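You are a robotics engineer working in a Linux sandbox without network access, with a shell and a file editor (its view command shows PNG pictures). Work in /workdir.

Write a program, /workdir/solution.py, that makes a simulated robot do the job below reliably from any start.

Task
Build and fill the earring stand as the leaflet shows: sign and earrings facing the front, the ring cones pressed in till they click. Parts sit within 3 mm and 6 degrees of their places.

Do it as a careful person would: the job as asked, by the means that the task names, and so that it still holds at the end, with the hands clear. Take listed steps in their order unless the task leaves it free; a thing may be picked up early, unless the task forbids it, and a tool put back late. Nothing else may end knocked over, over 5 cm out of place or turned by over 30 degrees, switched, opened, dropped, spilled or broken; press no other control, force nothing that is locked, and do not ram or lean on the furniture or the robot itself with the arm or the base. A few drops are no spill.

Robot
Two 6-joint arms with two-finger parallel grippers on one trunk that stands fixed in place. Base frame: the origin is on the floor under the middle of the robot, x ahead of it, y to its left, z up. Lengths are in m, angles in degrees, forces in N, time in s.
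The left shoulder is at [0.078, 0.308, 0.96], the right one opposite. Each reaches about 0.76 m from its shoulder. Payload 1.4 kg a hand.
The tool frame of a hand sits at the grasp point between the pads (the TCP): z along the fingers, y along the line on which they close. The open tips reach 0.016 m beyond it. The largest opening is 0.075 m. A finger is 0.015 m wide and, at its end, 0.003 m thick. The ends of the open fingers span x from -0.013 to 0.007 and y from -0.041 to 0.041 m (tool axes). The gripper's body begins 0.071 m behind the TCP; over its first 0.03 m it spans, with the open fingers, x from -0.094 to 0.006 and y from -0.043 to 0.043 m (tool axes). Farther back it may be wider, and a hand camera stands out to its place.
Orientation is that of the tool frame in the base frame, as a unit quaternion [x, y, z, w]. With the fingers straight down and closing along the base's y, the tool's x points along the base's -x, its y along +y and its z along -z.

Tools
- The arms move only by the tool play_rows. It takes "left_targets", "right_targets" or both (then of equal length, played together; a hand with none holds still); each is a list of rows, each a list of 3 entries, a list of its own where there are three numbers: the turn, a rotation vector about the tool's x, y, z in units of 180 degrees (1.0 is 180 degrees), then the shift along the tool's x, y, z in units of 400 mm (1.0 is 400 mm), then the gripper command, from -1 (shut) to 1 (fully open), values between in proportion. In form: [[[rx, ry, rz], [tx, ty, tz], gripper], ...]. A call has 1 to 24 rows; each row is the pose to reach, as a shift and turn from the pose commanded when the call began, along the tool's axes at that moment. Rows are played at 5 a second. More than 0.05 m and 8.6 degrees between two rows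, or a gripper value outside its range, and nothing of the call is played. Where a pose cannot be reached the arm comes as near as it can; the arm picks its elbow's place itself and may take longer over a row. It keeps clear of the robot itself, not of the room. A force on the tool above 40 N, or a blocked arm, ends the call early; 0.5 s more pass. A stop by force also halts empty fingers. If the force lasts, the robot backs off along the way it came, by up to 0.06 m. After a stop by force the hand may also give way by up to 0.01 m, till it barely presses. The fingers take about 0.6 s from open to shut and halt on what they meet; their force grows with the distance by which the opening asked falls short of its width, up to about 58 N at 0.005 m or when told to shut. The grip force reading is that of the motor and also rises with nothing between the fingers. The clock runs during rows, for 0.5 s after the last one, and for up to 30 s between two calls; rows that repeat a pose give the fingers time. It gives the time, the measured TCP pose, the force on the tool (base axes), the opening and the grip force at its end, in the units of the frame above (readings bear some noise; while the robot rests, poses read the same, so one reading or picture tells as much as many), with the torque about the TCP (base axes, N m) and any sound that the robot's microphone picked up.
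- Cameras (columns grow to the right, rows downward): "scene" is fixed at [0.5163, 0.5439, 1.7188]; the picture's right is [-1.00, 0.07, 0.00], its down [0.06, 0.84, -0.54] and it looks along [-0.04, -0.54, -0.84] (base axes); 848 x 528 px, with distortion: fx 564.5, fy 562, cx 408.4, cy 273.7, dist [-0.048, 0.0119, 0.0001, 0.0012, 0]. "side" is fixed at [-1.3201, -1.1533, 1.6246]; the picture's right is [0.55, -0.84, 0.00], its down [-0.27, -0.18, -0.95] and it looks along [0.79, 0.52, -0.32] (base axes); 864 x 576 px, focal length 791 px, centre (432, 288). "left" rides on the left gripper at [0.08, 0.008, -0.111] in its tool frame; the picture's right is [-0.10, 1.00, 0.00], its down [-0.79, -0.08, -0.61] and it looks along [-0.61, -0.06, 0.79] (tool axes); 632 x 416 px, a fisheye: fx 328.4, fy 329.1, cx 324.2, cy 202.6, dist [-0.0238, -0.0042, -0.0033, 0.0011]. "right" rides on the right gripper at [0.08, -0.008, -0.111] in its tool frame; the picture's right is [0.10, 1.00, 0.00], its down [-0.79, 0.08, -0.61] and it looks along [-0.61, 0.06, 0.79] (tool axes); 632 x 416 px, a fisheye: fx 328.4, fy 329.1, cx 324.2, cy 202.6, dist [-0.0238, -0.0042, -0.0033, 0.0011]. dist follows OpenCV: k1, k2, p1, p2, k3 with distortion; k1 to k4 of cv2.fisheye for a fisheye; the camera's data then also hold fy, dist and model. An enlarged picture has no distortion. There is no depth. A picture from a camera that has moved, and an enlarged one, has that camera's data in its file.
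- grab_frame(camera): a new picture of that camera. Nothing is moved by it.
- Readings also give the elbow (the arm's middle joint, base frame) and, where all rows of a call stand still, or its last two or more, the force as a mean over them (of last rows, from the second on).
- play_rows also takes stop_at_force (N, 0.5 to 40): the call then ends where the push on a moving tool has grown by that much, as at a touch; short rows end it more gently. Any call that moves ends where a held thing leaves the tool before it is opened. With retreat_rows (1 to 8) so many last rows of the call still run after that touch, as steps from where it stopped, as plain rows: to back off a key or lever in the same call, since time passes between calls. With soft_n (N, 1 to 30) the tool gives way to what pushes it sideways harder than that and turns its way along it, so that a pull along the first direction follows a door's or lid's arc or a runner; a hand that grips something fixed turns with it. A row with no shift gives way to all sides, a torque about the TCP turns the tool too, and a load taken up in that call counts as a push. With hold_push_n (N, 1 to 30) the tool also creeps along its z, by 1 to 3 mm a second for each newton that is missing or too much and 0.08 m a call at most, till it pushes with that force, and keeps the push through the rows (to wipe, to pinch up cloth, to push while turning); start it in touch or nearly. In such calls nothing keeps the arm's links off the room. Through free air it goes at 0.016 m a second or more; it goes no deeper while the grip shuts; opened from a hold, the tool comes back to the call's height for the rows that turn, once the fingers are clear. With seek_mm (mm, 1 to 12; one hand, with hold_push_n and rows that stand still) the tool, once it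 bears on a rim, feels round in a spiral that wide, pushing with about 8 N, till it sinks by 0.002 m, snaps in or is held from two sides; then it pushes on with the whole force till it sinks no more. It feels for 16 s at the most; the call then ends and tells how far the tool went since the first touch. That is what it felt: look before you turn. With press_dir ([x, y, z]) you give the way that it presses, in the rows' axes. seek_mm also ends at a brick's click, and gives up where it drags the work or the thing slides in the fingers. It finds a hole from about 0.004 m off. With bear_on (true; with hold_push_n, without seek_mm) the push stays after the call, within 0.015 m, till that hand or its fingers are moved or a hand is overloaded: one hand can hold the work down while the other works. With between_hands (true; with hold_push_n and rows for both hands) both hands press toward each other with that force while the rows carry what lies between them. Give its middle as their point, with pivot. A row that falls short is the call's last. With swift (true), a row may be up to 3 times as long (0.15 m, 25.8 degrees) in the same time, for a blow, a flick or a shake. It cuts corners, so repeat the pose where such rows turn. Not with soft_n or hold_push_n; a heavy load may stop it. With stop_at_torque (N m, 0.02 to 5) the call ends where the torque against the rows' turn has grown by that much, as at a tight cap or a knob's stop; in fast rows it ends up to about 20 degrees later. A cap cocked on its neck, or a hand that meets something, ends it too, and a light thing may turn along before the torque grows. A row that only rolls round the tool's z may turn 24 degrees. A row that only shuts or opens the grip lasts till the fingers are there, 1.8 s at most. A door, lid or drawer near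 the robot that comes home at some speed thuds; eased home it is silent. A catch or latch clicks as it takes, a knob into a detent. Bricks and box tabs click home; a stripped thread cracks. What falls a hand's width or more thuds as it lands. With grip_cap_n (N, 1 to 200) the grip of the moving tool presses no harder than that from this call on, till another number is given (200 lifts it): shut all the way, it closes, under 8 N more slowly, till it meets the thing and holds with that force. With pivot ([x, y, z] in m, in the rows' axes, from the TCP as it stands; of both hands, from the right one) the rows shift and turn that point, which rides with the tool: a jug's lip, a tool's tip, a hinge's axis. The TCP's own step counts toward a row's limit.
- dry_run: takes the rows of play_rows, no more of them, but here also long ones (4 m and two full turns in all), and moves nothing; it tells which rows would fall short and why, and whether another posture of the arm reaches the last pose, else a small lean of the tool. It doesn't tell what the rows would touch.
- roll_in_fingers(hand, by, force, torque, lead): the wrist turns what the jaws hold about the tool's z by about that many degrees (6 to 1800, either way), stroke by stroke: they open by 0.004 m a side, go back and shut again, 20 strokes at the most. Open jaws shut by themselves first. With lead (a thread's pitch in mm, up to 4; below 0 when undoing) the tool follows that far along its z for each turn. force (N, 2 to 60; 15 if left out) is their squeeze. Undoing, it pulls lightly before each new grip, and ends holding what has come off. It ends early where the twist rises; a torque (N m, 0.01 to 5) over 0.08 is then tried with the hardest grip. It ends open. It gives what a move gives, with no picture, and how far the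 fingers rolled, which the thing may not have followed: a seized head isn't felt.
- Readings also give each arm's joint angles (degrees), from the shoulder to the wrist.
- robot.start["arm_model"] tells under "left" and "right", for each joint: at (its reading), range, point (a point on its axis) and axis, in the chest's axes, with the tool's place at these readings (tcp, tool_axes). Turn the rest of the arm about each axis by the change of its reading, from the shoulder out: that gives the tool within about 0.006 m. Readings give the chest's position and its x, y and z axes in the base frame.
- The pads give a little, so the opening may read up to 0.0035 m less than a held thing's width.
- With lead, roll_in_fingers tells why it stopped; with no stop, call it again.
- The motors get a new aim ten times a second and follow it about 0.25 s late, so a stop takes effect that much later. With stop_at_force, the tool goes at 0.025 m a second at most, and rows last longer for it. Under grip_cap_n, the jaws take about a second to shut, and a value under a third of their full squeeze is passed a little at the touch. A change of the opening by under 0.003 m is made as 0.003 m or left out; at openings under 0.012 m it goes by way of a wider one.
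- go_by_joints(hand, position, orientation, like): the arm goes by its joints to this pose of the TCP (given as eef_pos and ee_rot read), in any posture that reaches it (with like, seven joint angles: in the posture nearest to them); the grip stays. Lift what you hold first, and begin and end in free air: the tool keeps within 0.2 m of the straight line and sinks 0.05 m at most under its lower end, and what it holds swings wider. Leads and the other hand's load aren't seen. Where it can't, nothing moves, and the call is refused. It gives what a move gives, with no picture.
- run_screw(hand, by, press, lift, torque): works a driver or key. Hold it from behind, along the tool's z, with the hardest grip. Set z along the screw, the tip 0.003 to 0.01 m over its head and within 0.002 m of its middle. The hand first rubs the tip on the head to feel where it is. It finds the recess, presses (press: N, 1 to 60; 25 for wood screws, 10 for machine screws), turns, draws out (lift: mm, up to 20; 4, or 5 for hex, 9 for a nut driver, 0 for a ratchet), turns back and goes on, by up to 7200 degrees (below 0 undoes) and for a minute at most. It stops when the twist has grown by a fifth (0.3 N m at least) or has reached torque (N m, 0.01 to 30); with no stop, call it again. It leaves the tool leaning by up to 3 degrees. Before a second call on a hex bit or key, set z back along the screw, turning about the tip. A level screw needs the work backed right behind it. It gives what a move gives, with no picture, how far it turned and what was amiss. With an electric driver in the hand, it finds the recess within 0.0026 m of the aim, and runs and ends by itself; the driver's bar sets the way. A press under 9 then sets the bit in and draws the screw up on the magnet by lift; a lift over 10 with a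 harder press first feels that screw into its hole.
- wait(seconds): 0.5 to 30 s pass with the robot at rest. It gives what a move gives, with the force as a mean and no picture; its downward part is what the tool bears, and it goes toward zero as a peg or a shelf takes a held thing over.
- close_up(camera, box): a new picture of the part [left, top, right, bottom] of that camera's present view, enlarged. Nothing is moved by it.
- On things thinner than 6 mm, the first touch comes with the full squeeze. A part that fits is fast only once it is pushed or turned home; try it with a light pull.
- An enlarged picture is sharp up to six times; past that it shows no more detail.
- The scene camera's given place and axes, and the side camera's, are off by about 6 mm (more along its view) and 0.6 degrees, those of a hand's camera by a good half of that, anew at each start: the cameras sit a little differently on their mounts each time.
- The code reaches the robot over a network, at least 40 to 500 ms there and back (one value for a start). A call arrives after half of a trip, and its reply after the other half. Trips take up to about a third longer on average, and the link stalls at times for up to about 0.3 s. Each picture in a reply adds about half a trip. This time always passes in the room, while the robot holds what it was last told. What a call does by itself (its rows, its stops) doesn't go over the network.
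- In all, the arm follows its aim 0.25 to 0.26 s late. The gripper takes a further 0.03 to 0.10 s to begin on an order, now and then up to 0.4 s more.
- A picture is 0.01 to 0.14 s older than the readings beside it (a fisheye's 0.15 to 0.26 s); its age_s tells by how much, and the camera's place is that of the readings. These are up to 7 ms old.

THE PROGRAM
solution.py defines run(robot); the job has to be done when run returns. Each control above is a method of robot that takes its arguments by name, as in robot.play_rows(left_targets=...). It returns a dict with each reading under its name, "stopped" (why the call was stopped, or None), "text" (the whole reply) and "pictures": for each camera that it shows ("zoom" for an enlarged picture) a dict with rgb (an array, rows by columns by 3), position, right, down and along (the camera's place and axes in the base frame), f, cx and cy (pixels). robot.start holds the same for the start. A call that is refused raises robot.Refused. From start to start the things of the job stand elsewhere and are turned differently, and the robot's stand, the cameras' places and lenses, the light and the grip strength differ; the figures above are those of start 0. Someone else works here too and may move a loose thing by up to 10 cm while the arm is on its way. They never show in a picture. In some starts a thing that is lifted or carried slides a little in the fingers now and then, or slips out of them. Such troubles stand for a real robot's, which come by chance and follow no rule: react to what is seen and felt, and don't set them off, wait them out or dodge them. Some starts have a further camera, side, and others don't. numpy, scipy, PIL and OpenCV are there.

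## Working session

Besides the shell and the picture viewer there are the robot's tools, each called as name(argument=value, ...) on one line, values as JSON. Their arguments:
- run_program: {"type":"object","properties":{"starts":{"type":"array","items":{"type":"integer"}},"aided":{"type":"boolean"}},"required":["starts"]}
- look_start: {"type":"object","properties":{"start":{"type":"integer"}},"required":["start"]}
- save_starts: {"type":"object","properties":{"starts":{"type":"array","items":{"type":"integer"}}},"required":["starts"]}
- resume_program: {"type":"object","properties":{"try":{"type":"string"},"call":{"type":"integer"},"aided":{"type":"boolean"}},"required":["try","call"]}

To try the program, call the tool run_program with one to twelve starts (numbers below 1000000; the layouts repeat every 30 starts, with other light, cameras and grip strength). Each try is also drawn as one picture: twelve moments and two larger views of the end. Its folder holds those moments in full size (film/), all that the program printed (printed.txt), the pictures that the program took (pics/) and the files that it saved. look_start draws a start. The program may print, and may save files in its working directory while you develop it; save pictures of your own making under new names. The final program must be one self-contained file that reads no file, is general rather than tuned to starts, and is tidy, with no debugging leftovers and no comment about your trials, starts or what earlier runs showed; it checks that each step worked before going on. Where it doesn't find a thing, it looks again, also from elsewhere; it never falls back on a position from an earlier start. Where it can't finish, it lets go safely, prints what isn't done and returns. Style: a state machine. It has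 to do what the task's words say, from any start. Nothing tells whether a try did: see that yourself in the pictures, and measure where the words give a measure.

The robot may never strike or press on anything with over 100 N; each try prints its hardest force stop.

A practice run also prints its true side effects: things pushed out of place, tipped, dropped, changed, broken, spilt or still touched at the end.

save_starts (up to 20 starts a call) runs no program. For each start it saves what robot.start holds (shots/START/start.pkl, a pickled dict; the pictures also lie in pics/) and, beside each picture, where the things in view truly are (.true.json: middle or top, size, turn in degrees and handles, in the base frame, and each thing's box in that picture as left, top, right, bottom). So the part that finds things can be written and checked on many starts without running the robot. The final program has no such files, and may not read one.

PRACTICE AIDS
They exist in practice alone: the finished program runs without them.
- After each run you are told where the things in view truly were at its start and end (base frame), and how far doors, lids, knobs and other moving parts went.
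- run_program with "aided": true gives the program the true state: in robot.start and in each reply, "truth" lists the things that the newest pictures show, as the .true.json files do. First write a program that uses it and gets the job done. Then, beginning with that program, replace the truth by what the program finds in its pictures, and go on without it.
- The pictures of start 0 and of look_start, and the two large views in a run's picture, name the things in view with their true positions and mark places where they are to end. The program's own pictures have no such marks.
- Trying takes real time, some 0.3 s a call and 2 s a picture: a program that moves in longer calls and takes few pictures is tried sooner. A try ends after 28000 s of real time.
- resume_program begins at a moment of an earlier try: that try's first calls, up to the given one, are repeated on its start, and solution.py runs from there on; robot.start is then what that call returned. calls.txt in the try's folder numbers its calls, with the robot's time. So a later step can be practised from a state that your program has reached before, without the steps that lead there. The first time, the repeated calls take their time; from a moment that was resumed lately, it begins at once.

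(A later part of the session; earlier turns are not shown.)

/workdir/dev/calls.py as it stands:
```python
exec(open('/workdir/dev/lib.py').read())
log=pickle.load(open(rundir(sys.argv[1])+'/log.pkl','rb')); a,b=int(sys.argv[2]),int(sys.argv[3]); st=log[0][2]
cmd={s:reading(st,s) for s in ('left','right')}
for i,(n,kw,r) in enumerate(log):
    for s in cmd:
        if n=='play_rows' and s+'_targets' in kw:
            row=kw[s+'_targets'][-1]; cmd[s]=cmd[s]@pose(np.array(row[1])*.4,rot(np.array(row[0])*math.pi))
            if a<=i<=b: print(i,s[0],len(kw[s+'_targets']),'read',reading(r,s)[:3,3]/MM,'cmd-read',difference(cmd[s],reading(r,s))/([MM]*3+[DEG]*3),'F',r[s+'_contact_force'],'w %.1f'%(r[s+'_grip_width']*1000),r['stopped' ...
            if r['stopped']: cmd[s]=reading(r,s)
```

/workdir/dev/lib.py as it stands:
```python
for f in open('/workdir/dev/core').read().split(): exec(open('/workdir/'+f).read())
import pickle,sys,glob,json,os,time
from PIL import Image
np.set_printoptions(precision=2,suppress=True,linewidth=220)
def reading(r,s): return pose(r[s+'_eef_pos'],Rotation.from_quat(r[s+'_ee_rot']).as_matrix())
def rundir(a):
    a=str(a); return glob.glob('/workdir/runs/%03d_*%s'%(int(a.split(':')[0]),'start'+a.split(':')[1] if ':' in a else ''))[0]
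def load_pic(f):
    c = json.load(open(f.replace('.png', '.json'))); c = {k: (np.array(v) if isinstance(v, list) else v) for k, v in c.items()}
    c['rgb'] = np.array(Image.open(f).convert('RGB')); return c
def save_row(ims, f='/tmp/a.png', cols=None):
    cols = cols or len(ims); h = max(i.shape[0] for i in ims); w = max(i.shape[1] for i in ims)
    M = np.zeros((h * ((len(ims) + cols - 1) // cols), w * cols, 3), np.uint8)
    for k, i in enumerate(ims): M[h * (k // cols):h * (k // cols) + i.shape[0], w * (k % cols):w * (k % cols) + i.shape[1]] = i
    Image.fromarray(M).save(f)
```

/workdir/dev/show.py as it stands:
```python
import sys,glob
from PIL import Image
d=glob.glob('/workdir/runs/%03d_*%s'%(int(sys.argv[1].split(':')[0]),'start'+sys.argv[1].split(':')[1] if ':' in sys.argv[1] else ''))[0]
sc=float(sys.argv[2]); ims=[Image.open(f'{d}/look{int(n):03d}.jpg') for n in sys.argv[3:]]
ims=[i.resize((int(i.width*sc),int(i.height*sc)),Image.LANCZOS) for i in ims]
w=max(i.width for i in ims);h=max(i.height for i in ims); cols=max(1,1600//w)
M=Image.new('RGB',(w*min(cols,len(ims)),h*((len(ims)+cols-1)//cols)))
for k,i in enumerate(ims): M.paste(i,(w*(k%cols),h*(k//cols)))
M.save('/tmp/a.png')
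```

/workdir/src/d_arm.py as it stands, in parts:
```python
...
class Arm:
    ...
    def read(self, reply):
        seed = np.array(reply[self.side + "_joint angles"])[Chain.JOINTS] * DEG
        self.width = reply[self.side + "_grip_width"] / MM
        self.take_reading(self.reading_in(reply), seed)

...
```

run_program(starts=[31,32,33,35,36,37,38,39], aided=true)

```text
start 31: the program ran to its end; ended at 1151 s after 678 calls; force stops 0; side effects: stand card is still touched; picture: runs/022_start31/film.png
truly, at the start (base frame, m): stepped cheek middle [0.538, 0.19, 0.843], turned -90.0 degrees; stepped cheek middle [0.538, 0.245, 0.843], turned -90.0 degrees; slotted card rail middle [0.328, 0.007, 0.763], turned -90.0 degrees; slotted card rail middle [0.375, 0.0, 0.763], turned -90.0 degrees; slotted card rail middle [0.385, -0.265, 0.763], turned -90.0 degrees; earring sign middle [0.525, 0.355, 0.777], turned 0.0 degrees; red earring card middle [0.472, -0.339, 0.783], turned -90.0 degrees; blue earring card middle [0.472, -0.267, 0.783], turned -90.0 degrees; green earring card middle [0.472, -0.195, 0.783], turned -90.0 degrees; green earring card middle [0.527, -0.195, 0.783], turned -90.0 degrees; red earring card middle [0.527, -0.339, 0.783], turned -90.0 degrees; blue earring card middle [0.527, -0.267, 0.783], turned -90.0 degrees; blue earring card middle [0.582, -0.267, 0.783], turned -90.0 degrees; green earring card middle [0.582, -0.195, 0.783], turned -90.0 degrees; red earring card middle [0.582, -0.339, 0.783], turned -90.0 degrees; ring cone middle [0.505, 0.3, 0.787], turned -90.0 degrees
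truly, at the end (base frame, m): stepped cheek middle [0.451, -0.074, 0.847], turned -88.0 degrees; stepped cheek middle [0.445, 0.122, 0.847], turned -88.0 degrees; slotted card rail middle [0.471, 0.024, 0.85], turned -88.0 degrees; slotted card rail middle [0.433, 0.023, 0.822], turned -88.0 degrees; slotted card rail middle [0.395, 0.022, 0.794], turned -88.0 degrees; earring sign middle [0.504, 0.026, 0.928], turned -88.0 degrees; red earring card middle [0.469, -0.038, 0.878], turned -88.0 degrees; blue earring card middle [0.466, 0.086, 0.878], turned -88.0 degrees; green earring card middle [0.467, 0.024, 0.878], turned -88.0 degrees; green earring card middle [0.428, 0.085, 0.85], turned -88.0 degrees; red earring card middle [0.432, 0.022, 0.85], turned -88.0 degrees; blue earring card middle [0.434, -0.04, 0.85], turned -88.0 degrees; blue earring card middle [0.392, 0.021, 0.822], turned -88.0 degrees; green earring card middle [0.394, -0.041, 0.822], turned -88.0 degrees; red earring card middle [0.393, 0.083, 0.838], turned -89.0 degrees; ring cone middle [0.505, 0.3, 0.787], turned -90.0 degrees
<run_path>.Trouble: the base is not seen where it should be

start 32: the program ran to its end; ended at 882 s after 441 calls; force stops 0; side effects: none; picture: runs/022_start32/film.png
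truly, at the start (base frame, m): stepped cheek middle [0.538, 0.29, 0.843], turned -90.0 degrees; stepped cheek middle [0.538, 0.345, 0.843], turned -90.0 degrees; slotted card rail middle [0.37, 0.365, 0.763], turned -90.0 degrees; slotted card rail middle [0.348, 0.118, 0.763], turned 105.0 degrees; slotted card rail middle [0.381, -0.235, 0.763], turned -102.0 degrees; earring sign middle [0.525, 0.455, 0.777], turned 0.0 degrees; red earring card middle [0.472, -0.239, 0.783], turned -90.0 degrees; blue earring card middle [0.472, -0.167, 0.783], turned -90.0 degrees; green earring card middle [0.472, -0.095, 0.783], turned -90.0 degrees; green earring card middle [0.527, -0.095, 0.783], turned -90.0 degrees; red earring card middle [0.527, -0.239, 0.783], turned -90.0 degrees; blue earring card middle [0.527, -0.167, 0.783], turned -90.0 degrees; blue earring card middle [0.582, -0.167, 0.783], turned -90.0 degrees; green earring card middle [0.582, -0.095, 0.783], turned -90.0 degrees; red earring card middle [0.582, -0.239, 0.783], turned -90.0 degrees; ring cone middle [0.505, 0.4, 0.787], turned -90.0 degrees
truly, at the end (base frame, m): stepped cheek middle [0.448, -0.019, 0.847], turned -89.0 degrees; stepped cheek middle [0.443, 0.177, 0.847], turned -88.0 degrees; slotted card rail middle [0.469, 0.079, 0.85], turned 92.0 degrees; slotted card rail middle [0.431, 0.079, 0.822], turned -88.0 degrees; slotted card rail middle [0.393, 0.078, 0.794], turned -89.0 degrees; earring sign middle [0.502, 0.081, 0.928], turned -88.0 degrees; red earring card middle [0.467, 0.017, 0.878], turned -88.0 degrees; blue earring card middle [0.472, -0.167, 0.783], turned -90.0 degrees; green earring card middle [0.466, 0.079, 0.878], turned -88.0 degrees; green earring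 card middle [0.527, -0.095, 0.783], turned -90.0 degrees; red earring card middle [0.527, -0.239, 0.783], turned -90.0 degrees; blue earring card middle [0.527, -0.167, 0.783], turned -90.0 degrees; blue earring card middle [0.582, -0.167, 0.783], turned -90.0 degrees; green earring card middle [0.582, -0.095, 0.783], turned -90.0 degrees; red earring card middle [0.582, -0.239, 0.783], turned -90.0 degrees; ring cone middle [0.505, 0.4, 0.787], turned -90.0 degrees
<run_path>.Trouble: no grip serves for the blue card of the top row

start 33: the program ran to its end; ended at 159 s after 94 calls; force stops 0; side effects: stand cheek is still touched; picture: runs/022_start33/film.png
truly, at the start (base frame, m): stepped cheek middle [0.538, 0.24, 0.843], turned -90.0 degrees; stepped cheek middle [0.538, 0.295, 0.843], turned -90.0 degrees; slotted card rail middle [0.37, 0.315, 0.763], turned -90.0 degrees; slotted card rail middle [0.375, 0.05, 0.763], turned -90.0 degrees; slotted card rail middle [0.407, -0.276, 0.763], turned 107.0 degrees; earring sign middle [0.525, 0.405, 0.777], turned 0.0 degrees; red earring card middle [0.472, -0.289, 0.783], turned -90.0 degrees; blue earring card middle [0.472, -0.217, 0.783], turned -90.0 degrees; green earring card middle [0.472, -0.145, 0.783], turned -90.0 degrees; green earring card middle [0.527, -0.145, 0.783], turned -90.0 degrees; red earring card middle [0.527, -0.289, 0.783], turned -90.0 degrees; blue earring card middle [0.527, -0.217, 0.783], turned -90.0 degrees; blue earring card middle [0.582, -0.217, 0.783], turned -90.0 degrees; green earring card middle [0.582, -0.145, 0.783], turned -90.0 degrees; red earring card middle [0.582, -0.289, 0.783], turned -90.0 degrees; ring cone middle [0.505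, 0.35, 0.787], turned -90.0 degrees
truly, at the end (base frame, m): stepped cheek middle [0.473, -0.069, 0.867], turned -88.0 degrees; stepped cheek middle [0.538, 0.295, 0.843], turned -90.0 degrees; slotted card rail middle [0.37, 0.315, 0.763], turned -90.0 degrees; slotted card rail middle [0.337, 0.301, 0.763], turned -90.0 degrees; slotted card rail middle [0.407, -0.276, 0.763], turned 107.0 degrees; earring sign middle [0.525, 0.405, 0.777], turned 0.0 degrees; red earring card middle [0.472, -0.289, 0.783], turned -90.0 degrees; blue earring card middle [0.472, -0.217, 0.783], turned -90.0 degrees; green earring card middle [0.472, -0.145, 0.783], turned -90.0 degrees; green earring card middle [0.527, -0.145, 0.783], turned -90.0 degrees; red earring card middle [0.527, -0.289, 0.783], turned -90.0 degrees; blue earring card middle [0.527, -0.217, 0.783], turned -90.0 degrees; blue earring card middle [0.582, -0.217, 0.783], turned -90.0 degrees; green earring card middle [0.582, -0.145, 0.783], turned -90.0 degrees; red earring card middle [0.582, -0.289, 0.783], turned -90.0 degrees; ring cone middle [0.505, 0.35, 0.787], turned -90.0 degrees
<run_path>.Trouble: the left arm fell short: stopped in row 5 (left hand): the arm was blocked; the commanded pose is now the measured one

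start 35: the program ran to its end; ended at 1008 s after 596 calls; force stops 0; side effects: stand card is still touched; picture: runs/022_start35/film.png
truly, at the start (base frame, m): stepped cheek middle [0.538, 0.09, 0.843], turned -90.0 degrees; stepped cheek middle [0.538, 0.145, 0.843], turned -90.0 degrees; slotted card rail middle [0.37, 0.165, 0.763], turned -90.0 degrees; slotted card rail middle [0.375, -0.1, 0.763], turned -90.0 degrees; slotted card rail middle [0.385, -0.365, 0.763], turned -90.0 degrees; earring sign middle [0.525, 0.255, 0.777], turned 0.0 degrees; red earring card middle [0.472, -0.439, 0.783], turned -90.0 degrees; blue earring card middle [0.472, -0.367, 0.783], turned -90.0 degrees; green earring card middle [0.472, -0.295, 0.783], turned -90.0 degrees; green earring card middle [0.527, -0.295, 0.783], turned -90.0 degrees; red earring card middle [0.527, -0.439, 0.783], turned -90.0 degrees; blue earring card middle [0.527, -0.367, 0.783], turned -90.0 degrees; blue earring card middle [0.582, -0.367, 0.783], turned -90.0 degrees; green earring card middle [0.582, -0.295, 0.783], turned -90.0 degrees; red earring card middle [0.582, -0.439, 0.783], turned -90.0 degrees; ring cone middle [0.505, 0.2, 0.787], turned -90.0 degrees
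truly, at the end (base frame, m): stepped cheek middle [0.444, -0.173, 0.847], turned -92.0 degrees; stepped cheek middle [0.449, 0.023, 0.847], turned -91.0 degrees; slotted card rail middle [0.469, -0.076, 0.85], turned -92.0 degrees; slotted card rail middle [0.432, -0.075, 0.823], turned -91.0 degrees; slotted card rail middle [0.393, -0.074, 0.794], turned -91.0 degrees; earring sign middle [0.502, -0.077, 0.928], turned -92.0 degrees; red earring card middle [0.467, -0.138, 0.878], turned -92.0 degrees; blue earring card middle [0.467, -0.014, 0.878], turned -92.0 degrees; green earring card middle [0.469, -0.077, 0.878], turned -92.0 degrees; green earring card middle [0.527, -0.295, 0.783], turned -90.0 degrees; red earring card middle [0.527, -0.439, 0.783], turned -90.0 degrees; blue earring card middle [0.432, -0.137, 0.851], turned -92.0 degrees; blue earring card middle [0.582, -0.367, 0.783], turned -90.0 degrees; green earring card middle [0.582, -0.295, 0.783], turned -90.0 degrees; red earring card middle [0.582, -0.439, 0.783], turned -90.0 degrees; ring cone middle [0.505, 0.2, 0.787], turned -90.0 degrees
<run_path>.Trouble: the base is not seen where it should be

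start 36: the program ran to its end; ended at 849 s after 480 calls; force stops 0; side effects: none; picture: runs/022_start36/film.png
truly, at the start (base frame, m): stepped cheek middle [0.538, 0.29, 0.843], turned -90.0 degrees; stepped cheek middle [0.538, 0.345, 0.843], turned -90.0 degrees; slotted card rail middle [0.328, 0.362, 0.763], turned 84.0 degrees; slotted card rail middle [0.375, 0.1, 0.763], turned -90.0 degrees; slotted card rail middle [0.398, -0.217, 0.763], turned 69.0 degrees; earring sign middle [0.525, 0.455, 0.777], turned 0.0 degrees; red earring card middle [0.472, -0.239, 0.783], turned -90.0 degrees; blue earring card middle [0.472, -0.167, 0.783], turned -90.0 degrees; green earring card middle [0.472, -0.095, 0.783], turned -90.0 degrees; green earring card middle [0.527, -0.095, 0.783], turned -90.0 degrees; red earring card middle [0.527, -0.239, 0.783], turned -90.0 degrees; blue earring card middle [0.527, -0.167, 0.783], turned -90.0 degrees; blue earring card middle [0.582, -0.167, 0.783], turned -90.0 degrees; green earring card middle [0.582, -0.095, 0.783], turned -90.0 degrees; red earring card middle [0.582, -0.239, 0.783], turned -90.0 degrees; ring cone middle [0.505, 0.4, 0.787], turned -90.0 degrees
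truly, at the end (base frame, m): stepped cheek middle [0.451, -0.018, 0.847], turned -88.0 degrees; stepped cheek middle [0.444, 0.177, 0.847], turned -88.0 degrees; slotted card rail middle [0.471, 0.08, 0.85], turned -88.0 degrees; slotted card rail middle [0.432, 0.097, 0.809], turned -88.0 degrees; slotted card rail middle [0.394, 0.078, 0.794], turned 92.0 degrees; earring sign middle [0.504, 0.082, 0.928], turned -88.0 degrees; red earring card middle [0.47, 0.017, 0.878], turned -88.0 degrees; blue earring card middle [0.472, -0.167, 0.783], turned -90.0 degrees; green earring card middle [0.468, 0.079, 0.878], turned -88.0 degrees; green earring card middle [0.527, -0.095, 0.783], turned -90.0 degrees; red earring card middle [0.527, -0.239, 0.783], turned -90.0 degrees; blue earring card middle [0.527, -0.167, 0.783], turned -90.0 degrees; blue earring card middle [0.582, -0.167, 0.783], turned -90.0 degrees; green earring card middle [0.582, -0.095, 0.783], turned -90.0 degrees; red earring card middle [0.582, -0.239, 0.783], turned -90.0 degrees; ring cone middle [0.505, 0.4, 0.787], turned -90.0 degrees
<run_path>.Trouble: no grip serves for the blue card of the top row

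start 37: the program ran to its end; ended at 836 s after 417 calls; force stops 0; side effects: stand card is still touched; picture: runs/022_start37/film.png
truly, at the start (base frame, m): stepped cheek middle [0.538, 0.09, 0.843], turned -90.0 degrees; stepped cheek middle [0.538, 0.145, 0.843], turned -90.0 degrees; slotted card rail middle [0.542, 0.294, 0.763], turned 1.0 degrees; slotted card rail middle [0.375, -0.1, 0.763], turned -90.0 degrees; slotted card rail middle [0.414, -0.424, 0.763], turned 78.0 degrees; earring sign middle [0.525, 0.255, 0.777], turned 0.0 degrees; red earring card middle [0.472, -0.439, 0.783], turned -90.0 degrees; blue earring card middle [0.472, -0.367, 0.783], turned -90.0 degrees; green earring card middle [0.472, -0.295, 0.783], turned -90.0 degrees; green earring card middle [0.527, -0.295, 0.783], turned -90.0 degrees; red earring card middle [0.527, -0.439, 0.783], turned -90.0 degrees; blue earring card middle [0.527, -0.367, 0.783], turned -90.0 degrees; blue earring card middle [0.582, -0.367, 0.783], turned -90.0 degrees; green earring card middle [0.582, -0.295, 0.783], turned -90.0 degrees; red earring card middle [0.582, -0.439, 0.783], turned -90.0 degrees; ring cone middle [0.505, 0.2, 0.787], turned -90.0 degrees
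truly, at the end (base frame, m): stepped cheek middle [0.442, -0.175, 0.847], turned -92.0 degrees; stepped cheek middle [0.447, 0.022, 0.847], turned -92.0 degrees; slotted card rail middle [0.468, -0.077, 0.85], turned -91.0 degrees; slotted card rail middle [0.43, -0.076, 0.822], turned -91.0 degrees; slotted card rail middle [0.392, -0.075, 0.794], turned -92.0 degrees; earring sign middle [0.5, -0.078, 0.928], turned -91.0 degrees; red earring card middle [0.463, -0.14, 0.878], turned -91.0 degrees; blue earring card middle [0.472, -0.367, 0.783], turned -90.0 degrees; green earring card middle [0.467, -0.079, 0.894], turned -92.0 degrees; green earring card middle [0.527, -0.295, 0.783], turned -90.0 degrees; red earring card middle [0.527, -0.439, 0.783], turned -90.0 degrees; blue earring card middle [0.527, -0.367, 0.783], turned -90.0 degrees; blue earring card middle [0.582, -0.367, 0.783], turned -90.0 degrees; green earring card middle [0.582, -0.295, 0.783], turned -90.0 degrees; red earring card middle [0.582, -0.439, 0.783], turned -90.0 degrees; ring cone middle [0.505, 0.2, 0.787], turned -90.0 degrees
<run_path>.Trouble: the base is not seen where it should be

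start 38: the program ran to its end; ended at 1482 s after 855 calls; force stops 0; side effects: stand plinth is still touched; picture: runs/022_start38/film.png
truly, at the start (base frame, m): stepped cheek middle [0.538, 0.19, 0.843], turned -90.0 degrees; stepped cheek middle [0.538, 0.245, 0.843], turned -90.0 degrees; slotted card rail middle [0.37, 0.265, 0.763], turned -90.0 degrees; slotted card rail middle [0.375, 0.0, 0.763], turned -90.0 degrees; slotted card rail middle [0.397, -0.282, 0.763], turned -79.0 degrees; earring sign middle [0.525, 0.355, 0.777], turned 0.0 degrees; red earring card middle [0.472, -0.339, 0.783], turned -90.0 degrees; blue earring card middle [0.472, -0.267, 0.783], turned -90.0 degrees; green earring card middle [0.472, -0.195, 0.783], turned -90.0 degrees; green earring card middle [0.527, -0.195, 0.783], turned -90.0 degrees; red earring card middle [0.527, -0.339, 0.783], turned -90.0 degrees; blue earring card middle [0.527, -0.267, 0.783], turned -90.0 degrees; blue earring card middle [0.582, -0.267, 0.783], turned -90.0 degrees; green earring card middle [0.582, -0.195, 0.783], turned -90.0 degrees; red earring card middle [0.582, -0.339, 0.783], turned -90.0 degrees; ring cone middle [0.505, 0.3, 0.787], turned -90.0 degrees
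truly, at the end (base frame, m): stepped cheek middle [0.451, -0.073, 0.847], turned -88.0 degrees; stepped cheek middle [0.445, 0.123, 0.847], turned -88.0 degrees; slotted card rail middle [0.472, 0.026, 0.85], turned -88.0 degrees; slotted card rail middle [0.434, 0.025, 0.822], turned -88.0 degrees; slotted card rail middle [0.396, 0.023, 0.794], turned -88.0 degrees; earring sign middle [0.504, 0.028, 0.928], turned -88.0 degrees; red earring card middle [0.47, -0.036, 0.878], turned -88.0 degrees; blue earring card middle [0.466, 0.087, 0.878], turned -88.0 degrees; green earring card middle [0.468, 0.025, 0.878], turned -88.0 degrees; green earring card middle [0.428, 0.086, 0.85], turned -88.0 degrees; red earring card middle [0.43, 0.024, 0.85], turned -88.0 degrees; blue earring card middle [0.432, -0.038, 0.85], turned -88.0 degrees; blue earring card middle [0.395, 0.023, 0.822], turned -88.0 degrees; green earring card middle [0.394, -0.039, 0.822], turned -88.0 degrees; red earring card middle [0.39, 0.085, 0.822], turned -88.0 degrees; ring cone middle [0.358, -0.063, 0.792], turned -89.0 degrees
<run_path>.Trouble: the left arm fell short: out of reach

start 39: the program ran to its end; ended at 1135 s after 695 calls; force stops 0; side effects: none; picture: runs/022_start39/film.png
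truly, at the start (base frame, m): stepped cheek middle [0.438, 0.14, 0.843], turned -90.0 degrees; stepped cheek middle [0.438, 0.195, 0.843], turned -90.0 degrees; slotted card rail middle [0.245, 0.25, 0.763], turned 105.0 degrees; slotted card rail middle [0.275, -0.05, 0.763], turned -90.0 degrees; slotted card rail middle [0.4, -0.482, 0.751], turned 8.0 degrees; earring sign middle [0.425, 0.305, 0.777], turned 0.0 degrees; red earring card middle [0.372, -0.389, 0.783], turned -90.0 degrees; blue earring card middle [0.372, -0.317, 0.783], turned -90.0 degrees; green earring card middle [0.372, -0.245, 0.783], turned -90.0 degrees; green earring card middle [0.427, -0.245, 0.783], turned -90.0 degrees; red earring card middle [0.427, -0.389, 0.783], turned -90.0 degrees; blue earring card middle [0.427, -0.317, 0.783], turned -90.0 degrees; blue earring card middle [0.482, -0.317, 0.783], turned -90.0 degrees; green earring card middle [0.482, -0.245, 0.783], turned -90.0 degrees; red earring card middle [0.482, -0.389, 0.783], turned -90.0 degrees; ring cone middle [0.405, 0.25, 0.787], turned -90.0 degrees
truly, at the end (base frame, m): stepped cheek middle [0.449, -0.148, 0.847], turned -90.0 degrees; stepped cheek middle [0.449, 0.048, 0.847], turned -90.0 degrees; slotted card rail middle [0.472, -0.05, 0.85], turned 90.0 degrees; slotted card rail middle [0.434, -0.05, 0.822], turned -90.0 degrees; slotted card rail middle [0.396, -0.05, 0.794], turned 90.0 degrees; earring sign middle [0.505, -0.049, 0.928], turned -90.0 degrees; red earring card middle [0.469, -0.112, 0.878], turned -90.0 degrees; blue earring card middle [0.468, 0.012, 0.878], turned -90.0 degrees; green earring card middle [0.468, -0.05, 0.878], turned -90.0 degrees; green earring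 card middle [0.43, 0.012, 0.85], turned -90.0 degrees; red earring card middle [0.43, -0.05, 0.85], turned -90.0 degrees; blue earring card middle [0.43, -0.112, 0.85], turned -90.0 degrees; blue earring card middle [0.393, -0.051, 0.822], turned -90.0 degrees; green earring card middle [0.393, -0.113, 0.822], turned -90.0 degrees; red earring card middle [0.393, 0.011, 0.822], turned -90.0 degrees; ring cone middle [0.356, -0.135, 0.792], turned -89.0 degrees
```

```bash
cd /workdir; cat dev/ed.py; for s in 31 32 33 35 36 37 38 39; do echo "== $s"; grep -c FAILED runs/022_start$s/log.txt; python3 - <<E
exec(open('/workdir/dev/lib.py').read())
log=pickle.load(open(rundir('22:$s')+'/log.pkl','rb'))
for i,(n,k,r) in enumerate(log):
    if r.get('stopped') or (r.get('heard') and r['heard']!='snap') or 'out of reach' in r.get('text',''): print(i,n,r.get('stopped'),r.get('heard'), [l for l in r['text'].split('\n') if 'reach' in l])
E
done
```

```text
def sub(f,a,b,n=1):
    f='/workdir/src/'+f if not f.startswith('dev/') else '/workdir/'+f
    s=open(f).read(); assert a in s,(f,a); open(f,'w').write(s.replace(a,b,n))
def cut(f,a,b,new):
    f='/workdir/src/'+f; s=open(f).read(); i=s.index(a); j=s.index(b,i+1) if b else len(s); open(f,'w').write(s[:i]+new+s[j:])
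== 31
0
== 32
0
== 33
0
94 play_rows stopped in row 5 (left hand): the arm was blocked; the commanded pose is now the measured one None []
== 35
2
== 36
1
== 37
1
== 38
2
851 play_rows None snap ["left hand out of reach, approached as far as the arm can: row 2 (row 2: the arm would meet the robot's body; short by 0.006 m and 1.0 degrees)"]
855 play_rows None None ["left hand out of reach, approached as far as the arm can: row 1 (row 1: the arm would meet the robot's body; short by 0.004 m and 1.0 degrees)"]
== 39
0
```

```bash
cd /workdir; tail -32 runs/022_start33/log.txt | cut -c1-200 | grep -v '^ *[~^]' ; python3 dev/calls.py 22:33 88 94; grep -v ' look' runs/022_start36/log.txt | grep -A45 '===== fit_in rail' | cut -c1-230 | head -60
```

```text
[87]      look022 l 0.64/1069 cam 1.4 0.2 cheek 0.44/279 moved 0.2 0.0 base 0.76/185 moved 0.1 0.0 1.2s
[87]    hover [ 9.4 -9.4 13.4] [-2.1 -1.9  0.4]
[90]      look023 l 0.64/1063 cam 1.0 0.2 cheek 0.44/279 moved 0.2 0.1 base 0.77/181 moved 0.2 0.1 1.3s
[90]    hover [ 9.8 -9.  13.8] [-2.  -2.3  0.5]
[94] Traceback (most recent call last):
  File "solution.py", line 1374, in run
    try: experiment(robot)
  File "solution.py", line 1382, in experiment
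    def experiment(robot): Job(robot).run()
  File "solution.py", line 1232, in run
    state = state()
  File "solution.py", line 1299, in fit_in
    if self.hands.insert(arm, seat, doubts, (-1) ** attempt):
  File "solution.py", line 1170, in insert
    slide(sweep, sweeps[index + 1:])
  File "solution.py", line 1148, in slide
    push(shift + height(toe) * EZ, [sweep] + later, sweep.way * kind.sideways * share, 4 + sweep.beyond // 3)
  File "solution.py", line 1141, in push
    arm.push(stage(shift, tilted), toe, seat()[:3, :3] @ (sideways - kind.down * EZ), rows)
  File "solution.py", line 775, in push
    self.play(list(np.linspace(self.command, command, rows + 1)[1:]) + [command], strict=strict)
  File "solution.py", line 746, in play
    raise Trouble(f"the {self.side} arm fell short: {reply['stopped'] or 'out of reach'}")
<run_path>.Trouble: the left arm fell short: stopped in row 5 (left hand): the arm was blocked; the commanded pose is now the measured one

88 l 18 read [449.4 -73.2 840.5] cmd-read [-28.22  33.14 -54.16   7.83   8.35  -1.04] F [-0.6, 0.3, 9.7] w 5.2  
91 l 8 read [450.3 -73.6 839.8] cmd-read [-31.51  35.16 -62.87   8.18   9.4   -0.72] F [-3.8, 1.4, 12.8] w 5.2  
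92 l 4 read [449.9 -73.7 838.9] cmd-read [-42.54  44.01 -73.07   9.99  12.16  -0.95] F [-2.7, 1.1, 13.7] w 5.2  
93 l 5 read [450.3 -71.5 839.5] cmd-read [-42.7   50.63 -59.22  12.01  12.05  -0.72] F [0.6, -2.7, 8.5] w 5.2  
94 l 5 read [455.1 -75.  845.8] cmd-read [-48.62  64.39 -67.3   15.31  13.79  -1.31] F [-0.5, 0.3, 0.5] w 5.2 stopped in row 5 (left hand): the arm was blocked; the commanded pose is now the measured one 
[151]    ===== fit_in rail left [ 0.   -0.34 -0.94] [470.   80.8 838.6] [ 0. 20. 21.]
[158]    hover [ 3.  -1.3  3.2] [-0.5 -0.4  0.4]
[161]    hover [ 0.9  1.3 -2.9] [ 0.1  0.  -0.4]
[163]    grip 15.1 [-1.2  0.2 -0.4] [ 0.  -0.3 -0.3]
[174]    hover [0.2 1.6 0. ] [ 0.  -0.3  0.2]
[177]    hover [-1.1  1.2 -1.8] [0.  0.2 0.2]
[192]    [ 2.  -4.6  9.2] [ 1.3 -5.6  9.4] [-0.6 -5.5  9.2] [-5.  -3.8  4.8] [-3.6 -5.3  3.4] [-1.5  1.2  3. ] [-1.   5.6  3. ] [-1.7  9.6 -1.2] [-1.3  7.1 -1.4] [-2.7  1.2 -1.6]
      pressed [-0.1  1.1 -0.3] [-0.1  0.6 -0.3]
[197]    final [ 0.5  1.8 -0.3] [-0.  -0.2  0. ]
[197]    ===== fit_in rail left [ 0.   -0.34 -0.94] [432.3  78.2 810.6] [ 0.  0. 21.]
[204]    hover [ 2.9 -0.4  2.2] [ 0.1 -0.  -0.1]
[207]    hover [-0.2 -0.3  0.5] [0.1 0.1 0.1]
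[209]    grip 15.1 [-1.1 -0.3  0.6] [-0.1  0.1  0. ]
[218]    hover [-0.3  0.9 -1.8] [-0.1  0.1 -0.1]
[233]    [2.2 0.1 7.7] [ 0.5 -0.3  5.4] [-5.7  0.9 -0.5] [-5.9  0.2 -2.3] [-5.5  1.6 -3.3] [-2.9  4.  -5.7] [-1.8  9.5 -8. ] [ -1.1  17.1 -10.3] [-1.6 15.9 -9.5] [-2.9  8.7 -8.8]
      pressed [-0.5 12.3 -5.9] [ 6.   0.2 -0.2]
[242]    [-0.9  6.2 -7.2] [-1.2 -1.7 -6.8] [-1.4 -6.8 -6.4] [-1.1 -5.2 -5.9] [-1.7  1.7 -6. ]
      pressed [-1.5  2.  -5.1] [ 3.1 -0.2 -0.4]
[247]    final [-0.4 -1.4  0.1] [-0.1 -0.   0.1]
[247]    ===== fit_in rail right [ 0.    0.34 -0.94] [394.9  76.2 782.4] [ 0.  0. 21.]
[255]    hover [1.1 2.1 2.1] [-0.2 -0.5  0.1]
[258]    hover [ 0.3 -0.1  0.3] [0.2 0.7 0.1]
[260]    grip 15.1 [-0.1 -1.4  0.2] [ 0.3 -0.1  0. ]
[269]    hover [-1.9 -1.4 -1.6] [-0.3  0.   0. ]
[272]    hover [-0.8 -2.  -1. ] [-0.1 -0.  -0.2]
[275]    hover [1.8 0.6 2.4] [ 0.2 -0.2  0. ]
[278]    hover [ 0.7  1.5 -1.4] [-0.1 -0.2 -0.3]
[281]    hover [-0.4 -1.9  0.2] [-0.1 -0.1 -0. ]
[296]    [ 3.4 -6.6 10.3] [ 1.5 -5.6 10.1] [-0.1 -5.6  9.8] [-2.8 -5.9  9.6] [-2.3 -7.4  4.9] [-2.4 -4.9  5.1] [-1.7  0.9  5.4] [-2.5  3.9  1.5] [-1.6  2.   0.7] [-0.2 -0.5  0.1]
      pressed [-1.   1.1  0.8] [-0.1  0.4 -0. ]
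[301]    final [-1.   1.8  0.2] [-0.2 -0.1 -0.1]
[301]    ===== fit_in sign left [ 0.   -0.83 -0.56] [504.4  79.5 906.4] [ 0.  0. 36.]
[309]    hover [ 3.3 -2.7  3.1] [-0.1 -0.2  0.2]
[312]    hover [-1.1  1.8 -0.1] [-0.1  0.2  0.1]
[314]    grip 4.1 [-2.1 -0.9 -0.2] [-0.2  0.1 -0.4]
[324]    hover [ 1.4 -3.9 -2. ] [-1.   0.  -0.7]
[327]    hover [0.9 0.6 0.6] [ 0.6 -0.3 -0.1]
[342]    [ 3.5 -5.9 31.3] [ 1.2 -4.9 31.7] [-4.  -1.9 26.4] [-4.3 -1.8 25.7] [-2.2 -4.6 18.9] [-1.   3.5 19.1] [-0.6 10.9 18.6] [-0.1 17.7 16.6] [-0.6 12.8 15. ] [-0.6 -1.   6.6]
      pressed [ 0.4 -3.7  9.7] [-0.9 -1.1  0.1]
[351]    [-1.5 -4.6  9. ] [-1.6 -9.8  8.3] [ -1.5 -16.2   8.1] [ -1.1 -13.7   5.1] [ 0.4 -4.8  5.1]
      pressed [ 0.5 -3.5  4.1] [-2.9 -0.2 -0.3]
[360]    [0.2 4.4 4.7] [0.1 9.4 4.8] [ 0.1 15.4  3.6] [-0.9 10.1  1.9] [-0.8  0.4  2.3]
      pressed [1.  1.5 3.2] [-1.4 -0.3 -0.1]
[369]    [-0.5 -3.   2.6] [ -0.6 -11.1   2.3] [ -0.8 -12.9   2.4] [  0.1 -10.5   2.1] [ 1.3 -3.5  2. ]
      pressed [ 1.3 -1.7  3.6] [-1.5 -1.2  0.1]
[369]    FAILED [0. 0. 0.] [0. 0. 0.]
[376]    hover [ 0.1 -0.1 -0.2] [-0.4  0.  -0.3]
[391]    [ 3.   3.1 31.3] [ 0.7  2.8 31.4] [-2.6  6.3 26.1] [-3.5  4.6 24.4] [-1.3  1.8 13.3] [-1.4 -2.3 13.4] [-1.6 -8.8 13.8] [ -2.  -11.7   5.1] [ -1.3 -10.5   1.7] [ 0.  -2.3  1.6]
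      pressed [ 0.7 -1.6  2.7] [-1.6 -0.7  0.1]
[400]    [0.6 5.5 2. ] [ 0.7 10.6  2.1] [ 0.5 15.4  1.2] [-0.6 11.4  1.3] [-0.8  0.9  1.5]
      pressed [0.6 0.9 2.8] [-1.  -0.5 -0. ]
[405]    final [1.1 0.1 0.1] [-0.2  0.1 -0.6]
[405]    ===== fit_in card right [ 0.67  0.   -0.74] [472.2  16.2 848.8] [-4.  0. 47.]
[413]    hover [0.2 0.1 1.6] [ 0.3 -0.   0.3]
[415]    grip 43.3 [ 0.1  0.2 -1.3] [ 0.3 -0.2  0.1]
[425]    hover [ 0.   1.5 -3.5] [-0.4 -1.  -0.5]
[428]    hover [-0.3 -0.  -1.9] [-0.1 -0.2 -0.4]
[439]    [-2.8  0.8 11. ] [-2.   1.  10.9] [ 0.7 -0.4  6.7] [ 1.7 -0.6  2. ] [ 1.9 -0.5  0.5] [0.6 1.4 0.6]
      pressed [0.4 1.4 0.3] [0.1 0.  0.6]
[444]    final [0.3 1.3 0.3] [-0.2  0.1  0. ]
```

```bash
cd /workdir; grep -A40 '===== fit_in cheek' runs/022_start33/log.txt | cut -c1-200 | head -24; python3 dev/calls.py 22:33 60 88;  python3 dev/show.py 22:33 0.7 15 17 18 19
```

```text
[61]    ===== fit_in cheek left [ 0.67  0.   -0.74] [381.3 -70.8 771. ] [64.  0. 36.]
[64]      look015 l 0.73/964 cam 2.0 0.2 cheek 0.73/330 moved 0.3 0.7 0.2s
[67]      look016 l 0.68/966 cam 1.0 0.1 cheek 0.70/332 moved 0.3 0.8 0.8s
[67]    hover [0.3 1.4 0.5] [-0.7  0.  -0.3]
[69]    grip 5.2 [-0.1 -0.5 -0.9] [ 0.  -0.  -0.4]
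[72]      look017 l 0.68/888 cam 1.5 0.2 cheek 0.69/290 moved 1.4 1.5 0.6s
[75]      look018 l 0.66/1140 cam 3.1 0.3 cheek 0.39/289 moved 0.5 0.5 base 0.81/194 moved 0.5 0.1 1.3s
[78]      look019 l 0.64/1105 cam 2.1 0.3 cheek 0.44/285 moved 3.9 3.8 base 0.77/184 moved 0.3 0.2 1.1s
[78]    hover [ 4.7 -8.7 14.2] [-1.8  1.   0.1]
[81]      look020 l 0.64/1082 cam 0.6 0.2 cheek 0.44/280 moved 0.2 0.0 base 0.77/189 moved 0.2 0.1 1.2s
[81]    hover [ 6.  -8.8 13.4] [-2.  -0.8 -0.1]
[84]      look021 l 0.64/1075 cam 1.0 0.1 cheek 0.44/280 moved 0.2 0.0 base 0.77/186 moved 0.0 0.0 1.3s
[84]    hover [ 7.5 -9.1 13.5] [-1.9 -1.6  0.2]
[87]      look022 l 0.64/1069 cam 1.4 0.2 cheek 0.44/279 moved 0.2 0.0 base 0.76/185 moved 0.1 0.0 1.2s
[87]    hover [ 9.4 -9.4 13.4] [-2.1 -1.9  0.4]
[90]      look023 l 0.64/1063 cam 1.0 0.2 cheek 0.44/279 moved 0.2 0.1 base 0.77/181 moved 0.2 0.1 1.3s
[90]    hover [ 9.8 -9.  13.8] [-2.  -2.3  0.5]
[94] Traceback (most recent call last):
  File "solution.py", line 1374, in run
    try: experiment(robot)
         ~~~~~~~~~~^^^^^^^
  File "solution.py", line 1382, in experiment
    def experiment(robot): Job(robot).run()
                           ~~~~~~~~~~~~~~^^
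60 l 3 read [407.7 142.7 789.4] cmd-read [ 2.46 -0.72  4.06 -0.29 -0.54  0.1 ] F [-0.3, -0.3, -0.3] w 27.2  
62 l 11 read [529.2 242.6 882.7] cmd-read [ 2.2   0.74  4.06  0.02 -0.68 -0.05] F [-0.5, -0.1, -1.0] w 24.2  
65 l 18 read [532.  243.9 846.5] cmd-read [-0.48  1.05 -3.67  0.23  0.4  -0.17] F [0.8, 0.8, 0.4] w 24.2  
68 l 11 read [532.7 242.1 806. ] cmd-read [-1.93  0.87 -3.36  0.4   0.15  0.11] F [-0.6, 1.6, 1.9] w 24.2  
69 l 4 read [532.3 241.6 805.6] cmd-read [-1.53  1.37 -2.96  0.26  0.41  0.17] F [-0.7, 0.8, 0.6] w 5.2  
70 l 9 read [526.  242.6 828. ] cmd-read [ 5.   -0.27  7.54  0.1  -1.14 -0.18] F [0.5, 0.7, -1.3] w 5.2  
73 l 19 read [441.9 -64.7 868.1] cmd-read [ 2.15 -0.59  0.61 -0.06 -0.71  0.38] F [-1.6, 1.5, -0.9] w 5.2  
76 l 18 read [449.4 -73.2 845.4] cmd-read [ -6.23   6.39 -19.29   1.41   2.74  -0.33] F [-0.4, 0.4, 4.2] w 5.2  
79 l 18 read [448.  -72.7 842.9] cmd-read [ -9.85  13.81 -30.87   3.13   3.55  -0.19] F [-2.1, 1.8, 6.5] w 5.2  
82 l 18 read [448.2 -73.1 841.8] cmd-read [-15.04  20.63 -40.78   5.     5.06  -0.21] F [-0.5, -0.7, 10.0] w 5.2  
85 l 18 read [449.3 -73.4 840.8] cmd-read [-22.17  27.77 -49.81   6.76   6.81  -0.55] F [-1.5, -0.9, 9.9] w 5.2  
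88 l 18 read [449.4 -73.2 840.5] cmd-read [-28.22  33.14 -54.16   7.83   8.35  -1.04] F [-0.6, 0.3, 9.7] w 5.2  
```

View /tmp/a.png

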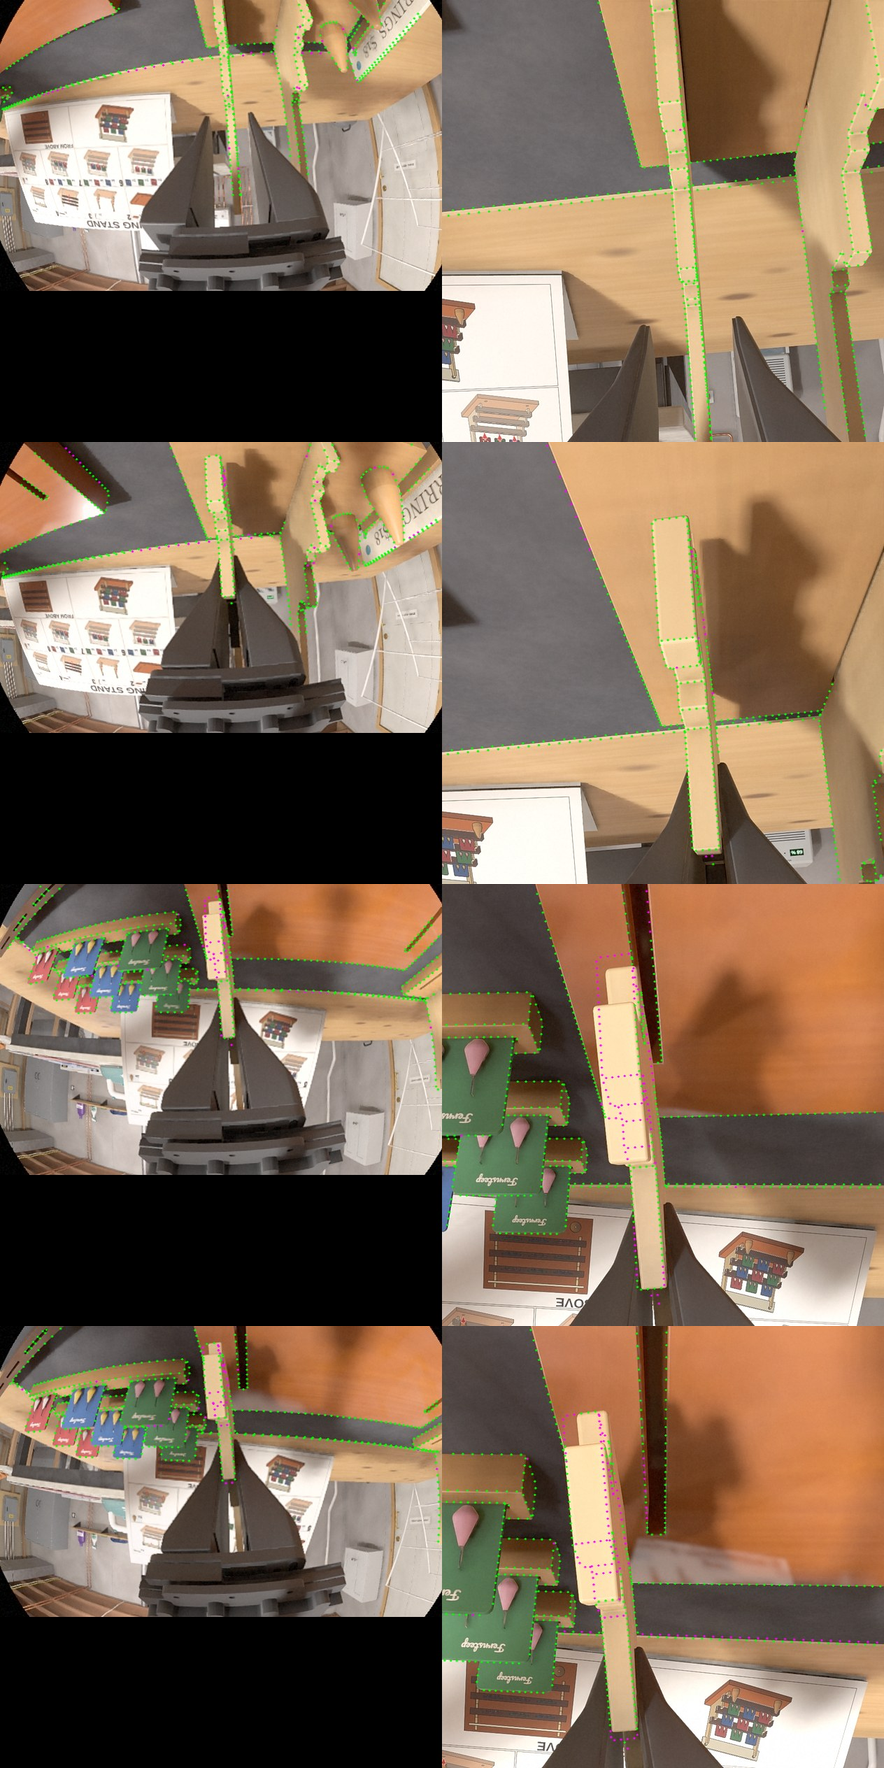

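```bash
cd /workdir; python3 - <<'E'
exec(open('/workdir/dev/lib.py').read())
log=pickle.load(open(rundir('22:33')+'/log.pkl','rb'))
for i in (67,70,71,72,73,74,75,77):
    n,k,r=log[i]; print(i,n,r.get('t'),[t for t in r.get('truth',[]) if 'cheek' in t['name']][:1])
E
for s in 31 32 35 36 37 38 39; do echo == $s; grep ' look' runs/022_start$s/log.txt | awk '{for(i=1;i<=NF;i++) if($i=="moved" && ($(i+1)>3.5 || $(i+2)>2.5)) {print; break}}' | cut -c1-170; done
```

```text
67 close_up None [{'name': 'stepped cheek', 'centre': [0.538, 0.24, 0.843], 'size': [0.006, 0.14, 0.179], 'yaw': -90.0, 'tilt': 0, 'foot_top_z': [0.754, 0.933]}]
70 play_rows 114.3 [{'name': 'stepped cheek', 'centre': [0.532, 0.242, 0.865], 'size': [0.006, 0.14, 0.179], 'yaw': -90.0, 'tilt': 2, 'foot_top_z': [0.774, 0.957]}]
71 grab_frame None [{'name': 'stepped cheek', 'centre': [0.532, 0.242, 0.865], 'size': [0.006, 0.14, 0.179], 'yaw': -90.0, 'tilt': 2, 'foot_top_z': [0.774, 0.957]}]
72 close_up None [{'name': 'stepped cheek', 'centre': [0.532, 0.242, 0.865], 'size': [0.006, 0.14, 0.179], 'yaw': -90.0, 'tilt': 2, 'foot_top_z': [0.774, 0.957]}]
73 play_rows 120.0 [{'name': 'stepped cheek', 'centre': [0.466, -0.06, 0.888], 'size': [0.006, 0.14, 0.179], 'yaw': -88.0, 'tilt': 27, 'foot_top_z': [0.777, 1.0]}]
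74 grab_frame None [{'name': 'stepped cheek', 'centre': [0.466, -0.06, 0.888], 'size': [0.006, 0.14, 0.179], 'yaw': -88.0, 'tilt': 27, 'foot_top_z': [0.777, 1.0]}]
75 close_up None [{'name': 'stepped cheek', 'centre': [0.466, -0.06, 0.888], 'size': [0.006, 0.14, 0.179], 'yaw': -88.0, 'tilt': 27, 'foot_top_z': [0.777, 1.0]}]
77 grab_frame None [{'name': 'stepped cheek', 'centre': [0.471, -0.07, 0.868], 'size': [0.006, 0.14, 0.179], 'yaw': -88.0, 'tilt': 23, 'foot_top_z': [0.759, 0.977]}]
== 31
[205]      look043 r 0.68/851 cam 2.2 0.2 rail 0.69/238 moved 0.1 0.2 base 0.66/45 moved 0.2 0.1 cheek 0.65/310 moved 0.3 2.8 cheek 0.65/96 moved 0.3 0.9 0.7s
== 32
[71]      look017 l 0.74/662 cam 1.8 0.4 base 0.84/183 moved 3.6 1.0 0.2s
== 35
[83]      look019 r 0.69/696 cam 2.0 0.3 base 0.78/151 moved 4.7 1.2 0.5s
[207]      look044 l 0.67/927 cam 1.5 0.1 rail 0.71/234 moved 0.1 0.3 base 0.63/50 moved 3.7 1.4 cheek 0.77/109 moved 1.5 3.5 cheek 0.59/362 moved 4.3 2.1 1.4s
[228]      look049 r 0.76/1166 cam 1.4 0.3 rail 0.71/270 moved 0.6 0.4 base 0.70/143 moved 2.5 1.6 cheek 0.74/32 moved 0.8 3.4 cheek 0.73/126 moved 3.7 2.5 0.7s
[575]      look113 r 0.72/1275 cam 1.0 0.1 card 0.86/85 moved 11.9 1.5 1.3s
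== 36
[17]      look006 l 0.61/742 cam 0.3 0.2 rail 0.49/351 moved 12.8 0.5 1.3s
[61]      look014 l 0.61/575 cam 1.0 0.4 base 0.79/149 moved 4.5 1.2 0.5s
[233]      look049 l 0.62/685 cam 0.8 0.3 rail 0.52/303 moved 3.6 3.9 base 0.68/80 moved 0.9 0.1 cheek 0.49/11 moved 0.6 1.4 cheek 0.83/30 moved 0.8 0.7 1.2s
[242]      look050 l 0.57/707 cam 0.7 0.2 rail 0.41/317 moved 1.5 1.8 base 0.69/85 moved 0.3 0.1 cheek 0.83/17 moved 0.4 3.0 cheek 0.20/6 moved 0.1 0.7 1.3s
[266]      look056 r 0.55/1128 cam 5.8 0.2 rail 0.81/282 moved 0.1 0.1 base 0.73/117 moved 0.8 0.3 cheek 0.03/12 moved 0.0 0.5 cheek 0.70/31 moved 0.3 2.6 0.9s
[296]      look062 r 0.55/778 cam 2.1 0.3 rail 0.77/324 moved 0.5 0.2 base 0.78/107 moved 1.2 0.2 cheek 0.66/10 moved 0.1 2.5 cheek 0.73/16 moved 0.8 3.7 0.7s
[458]      look091 r 0.72/1159 cam 1.4 0.2 card 0.83/126 moved 5.3 2.4 base 0.00/0 moved 0.7 0.3 cheek 0.73/34 moved 1.1 0.8 cheek 0.72/79 moved 0.9 0.5 1.5s
== 37
[66]      look015 r 0.73/721 cam 3.1 0.3 base 0.80/182 moved 4.9 1.1 0.2s
== 38
[91]      look021 l 0.73/438 cam 2.5 0.3 base 0.81/155 moved 3.7 1.1 0.1s
[226]      look048 l 0.73/1126 cam 0.2 0.1 rail 0.75/298 moved 0.1 0.1 base 0.70/105 moved 0.4 0.4 cheek 0.81/154 moved 0.7 2.1 cheek 0.68/243 moved 0.7 2.6 0.8s
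[248]      look051 l 0.74/1245 cam 1.1 0.2 rail 0.76/276 moved 0.2 0.1 base 0.73/111 moved 0.2 0.2 cheek 0.79/170 moved 0.5 1.1 cheek 0.63/133 moved 0.6 3.4 1.0s
[266]      look053 l 0.71/979 cam 2.3 0.4 rail 0.66/294 moved 1.0 2.0 base 0.64/76 moved 0.8 0.2 cheek 0.83/151 moved 0.9 3.8 cheek 0.68/220 moved 0.4 1.9 0.8s
[275]      look054 l 0.73/1056 cam 0.5 0.1 rail 0.76/289 moved 0.3 1.6 base 0.67/97 moved 0.8 0.2 cheek 0.80/150 moved 0.6 4.8 cheek 0.67/222 moved 0.3 2.7 1.0s
== 39
[259]      look055 l 0.64/939 cam 2.1 0.3 sign 0.76/218 moved 0.0 0.0 base 0.90/17 moved 4.9 1.1 cheek 0.73/70 moved 2.7 5.2 cheek 0.50/193 moved 1.7 1.7 1.4s
[305]      look064 r 0.68/1020 cam 1.6 0.5 card 0.89/113 moved 0.1 0.1 base 0.74/4 moved 0.9 0.7 cheek 0.74/151 moved 1.6 5.1 cheek 0.67/53 moved 0.4 1.5 0.7s
```

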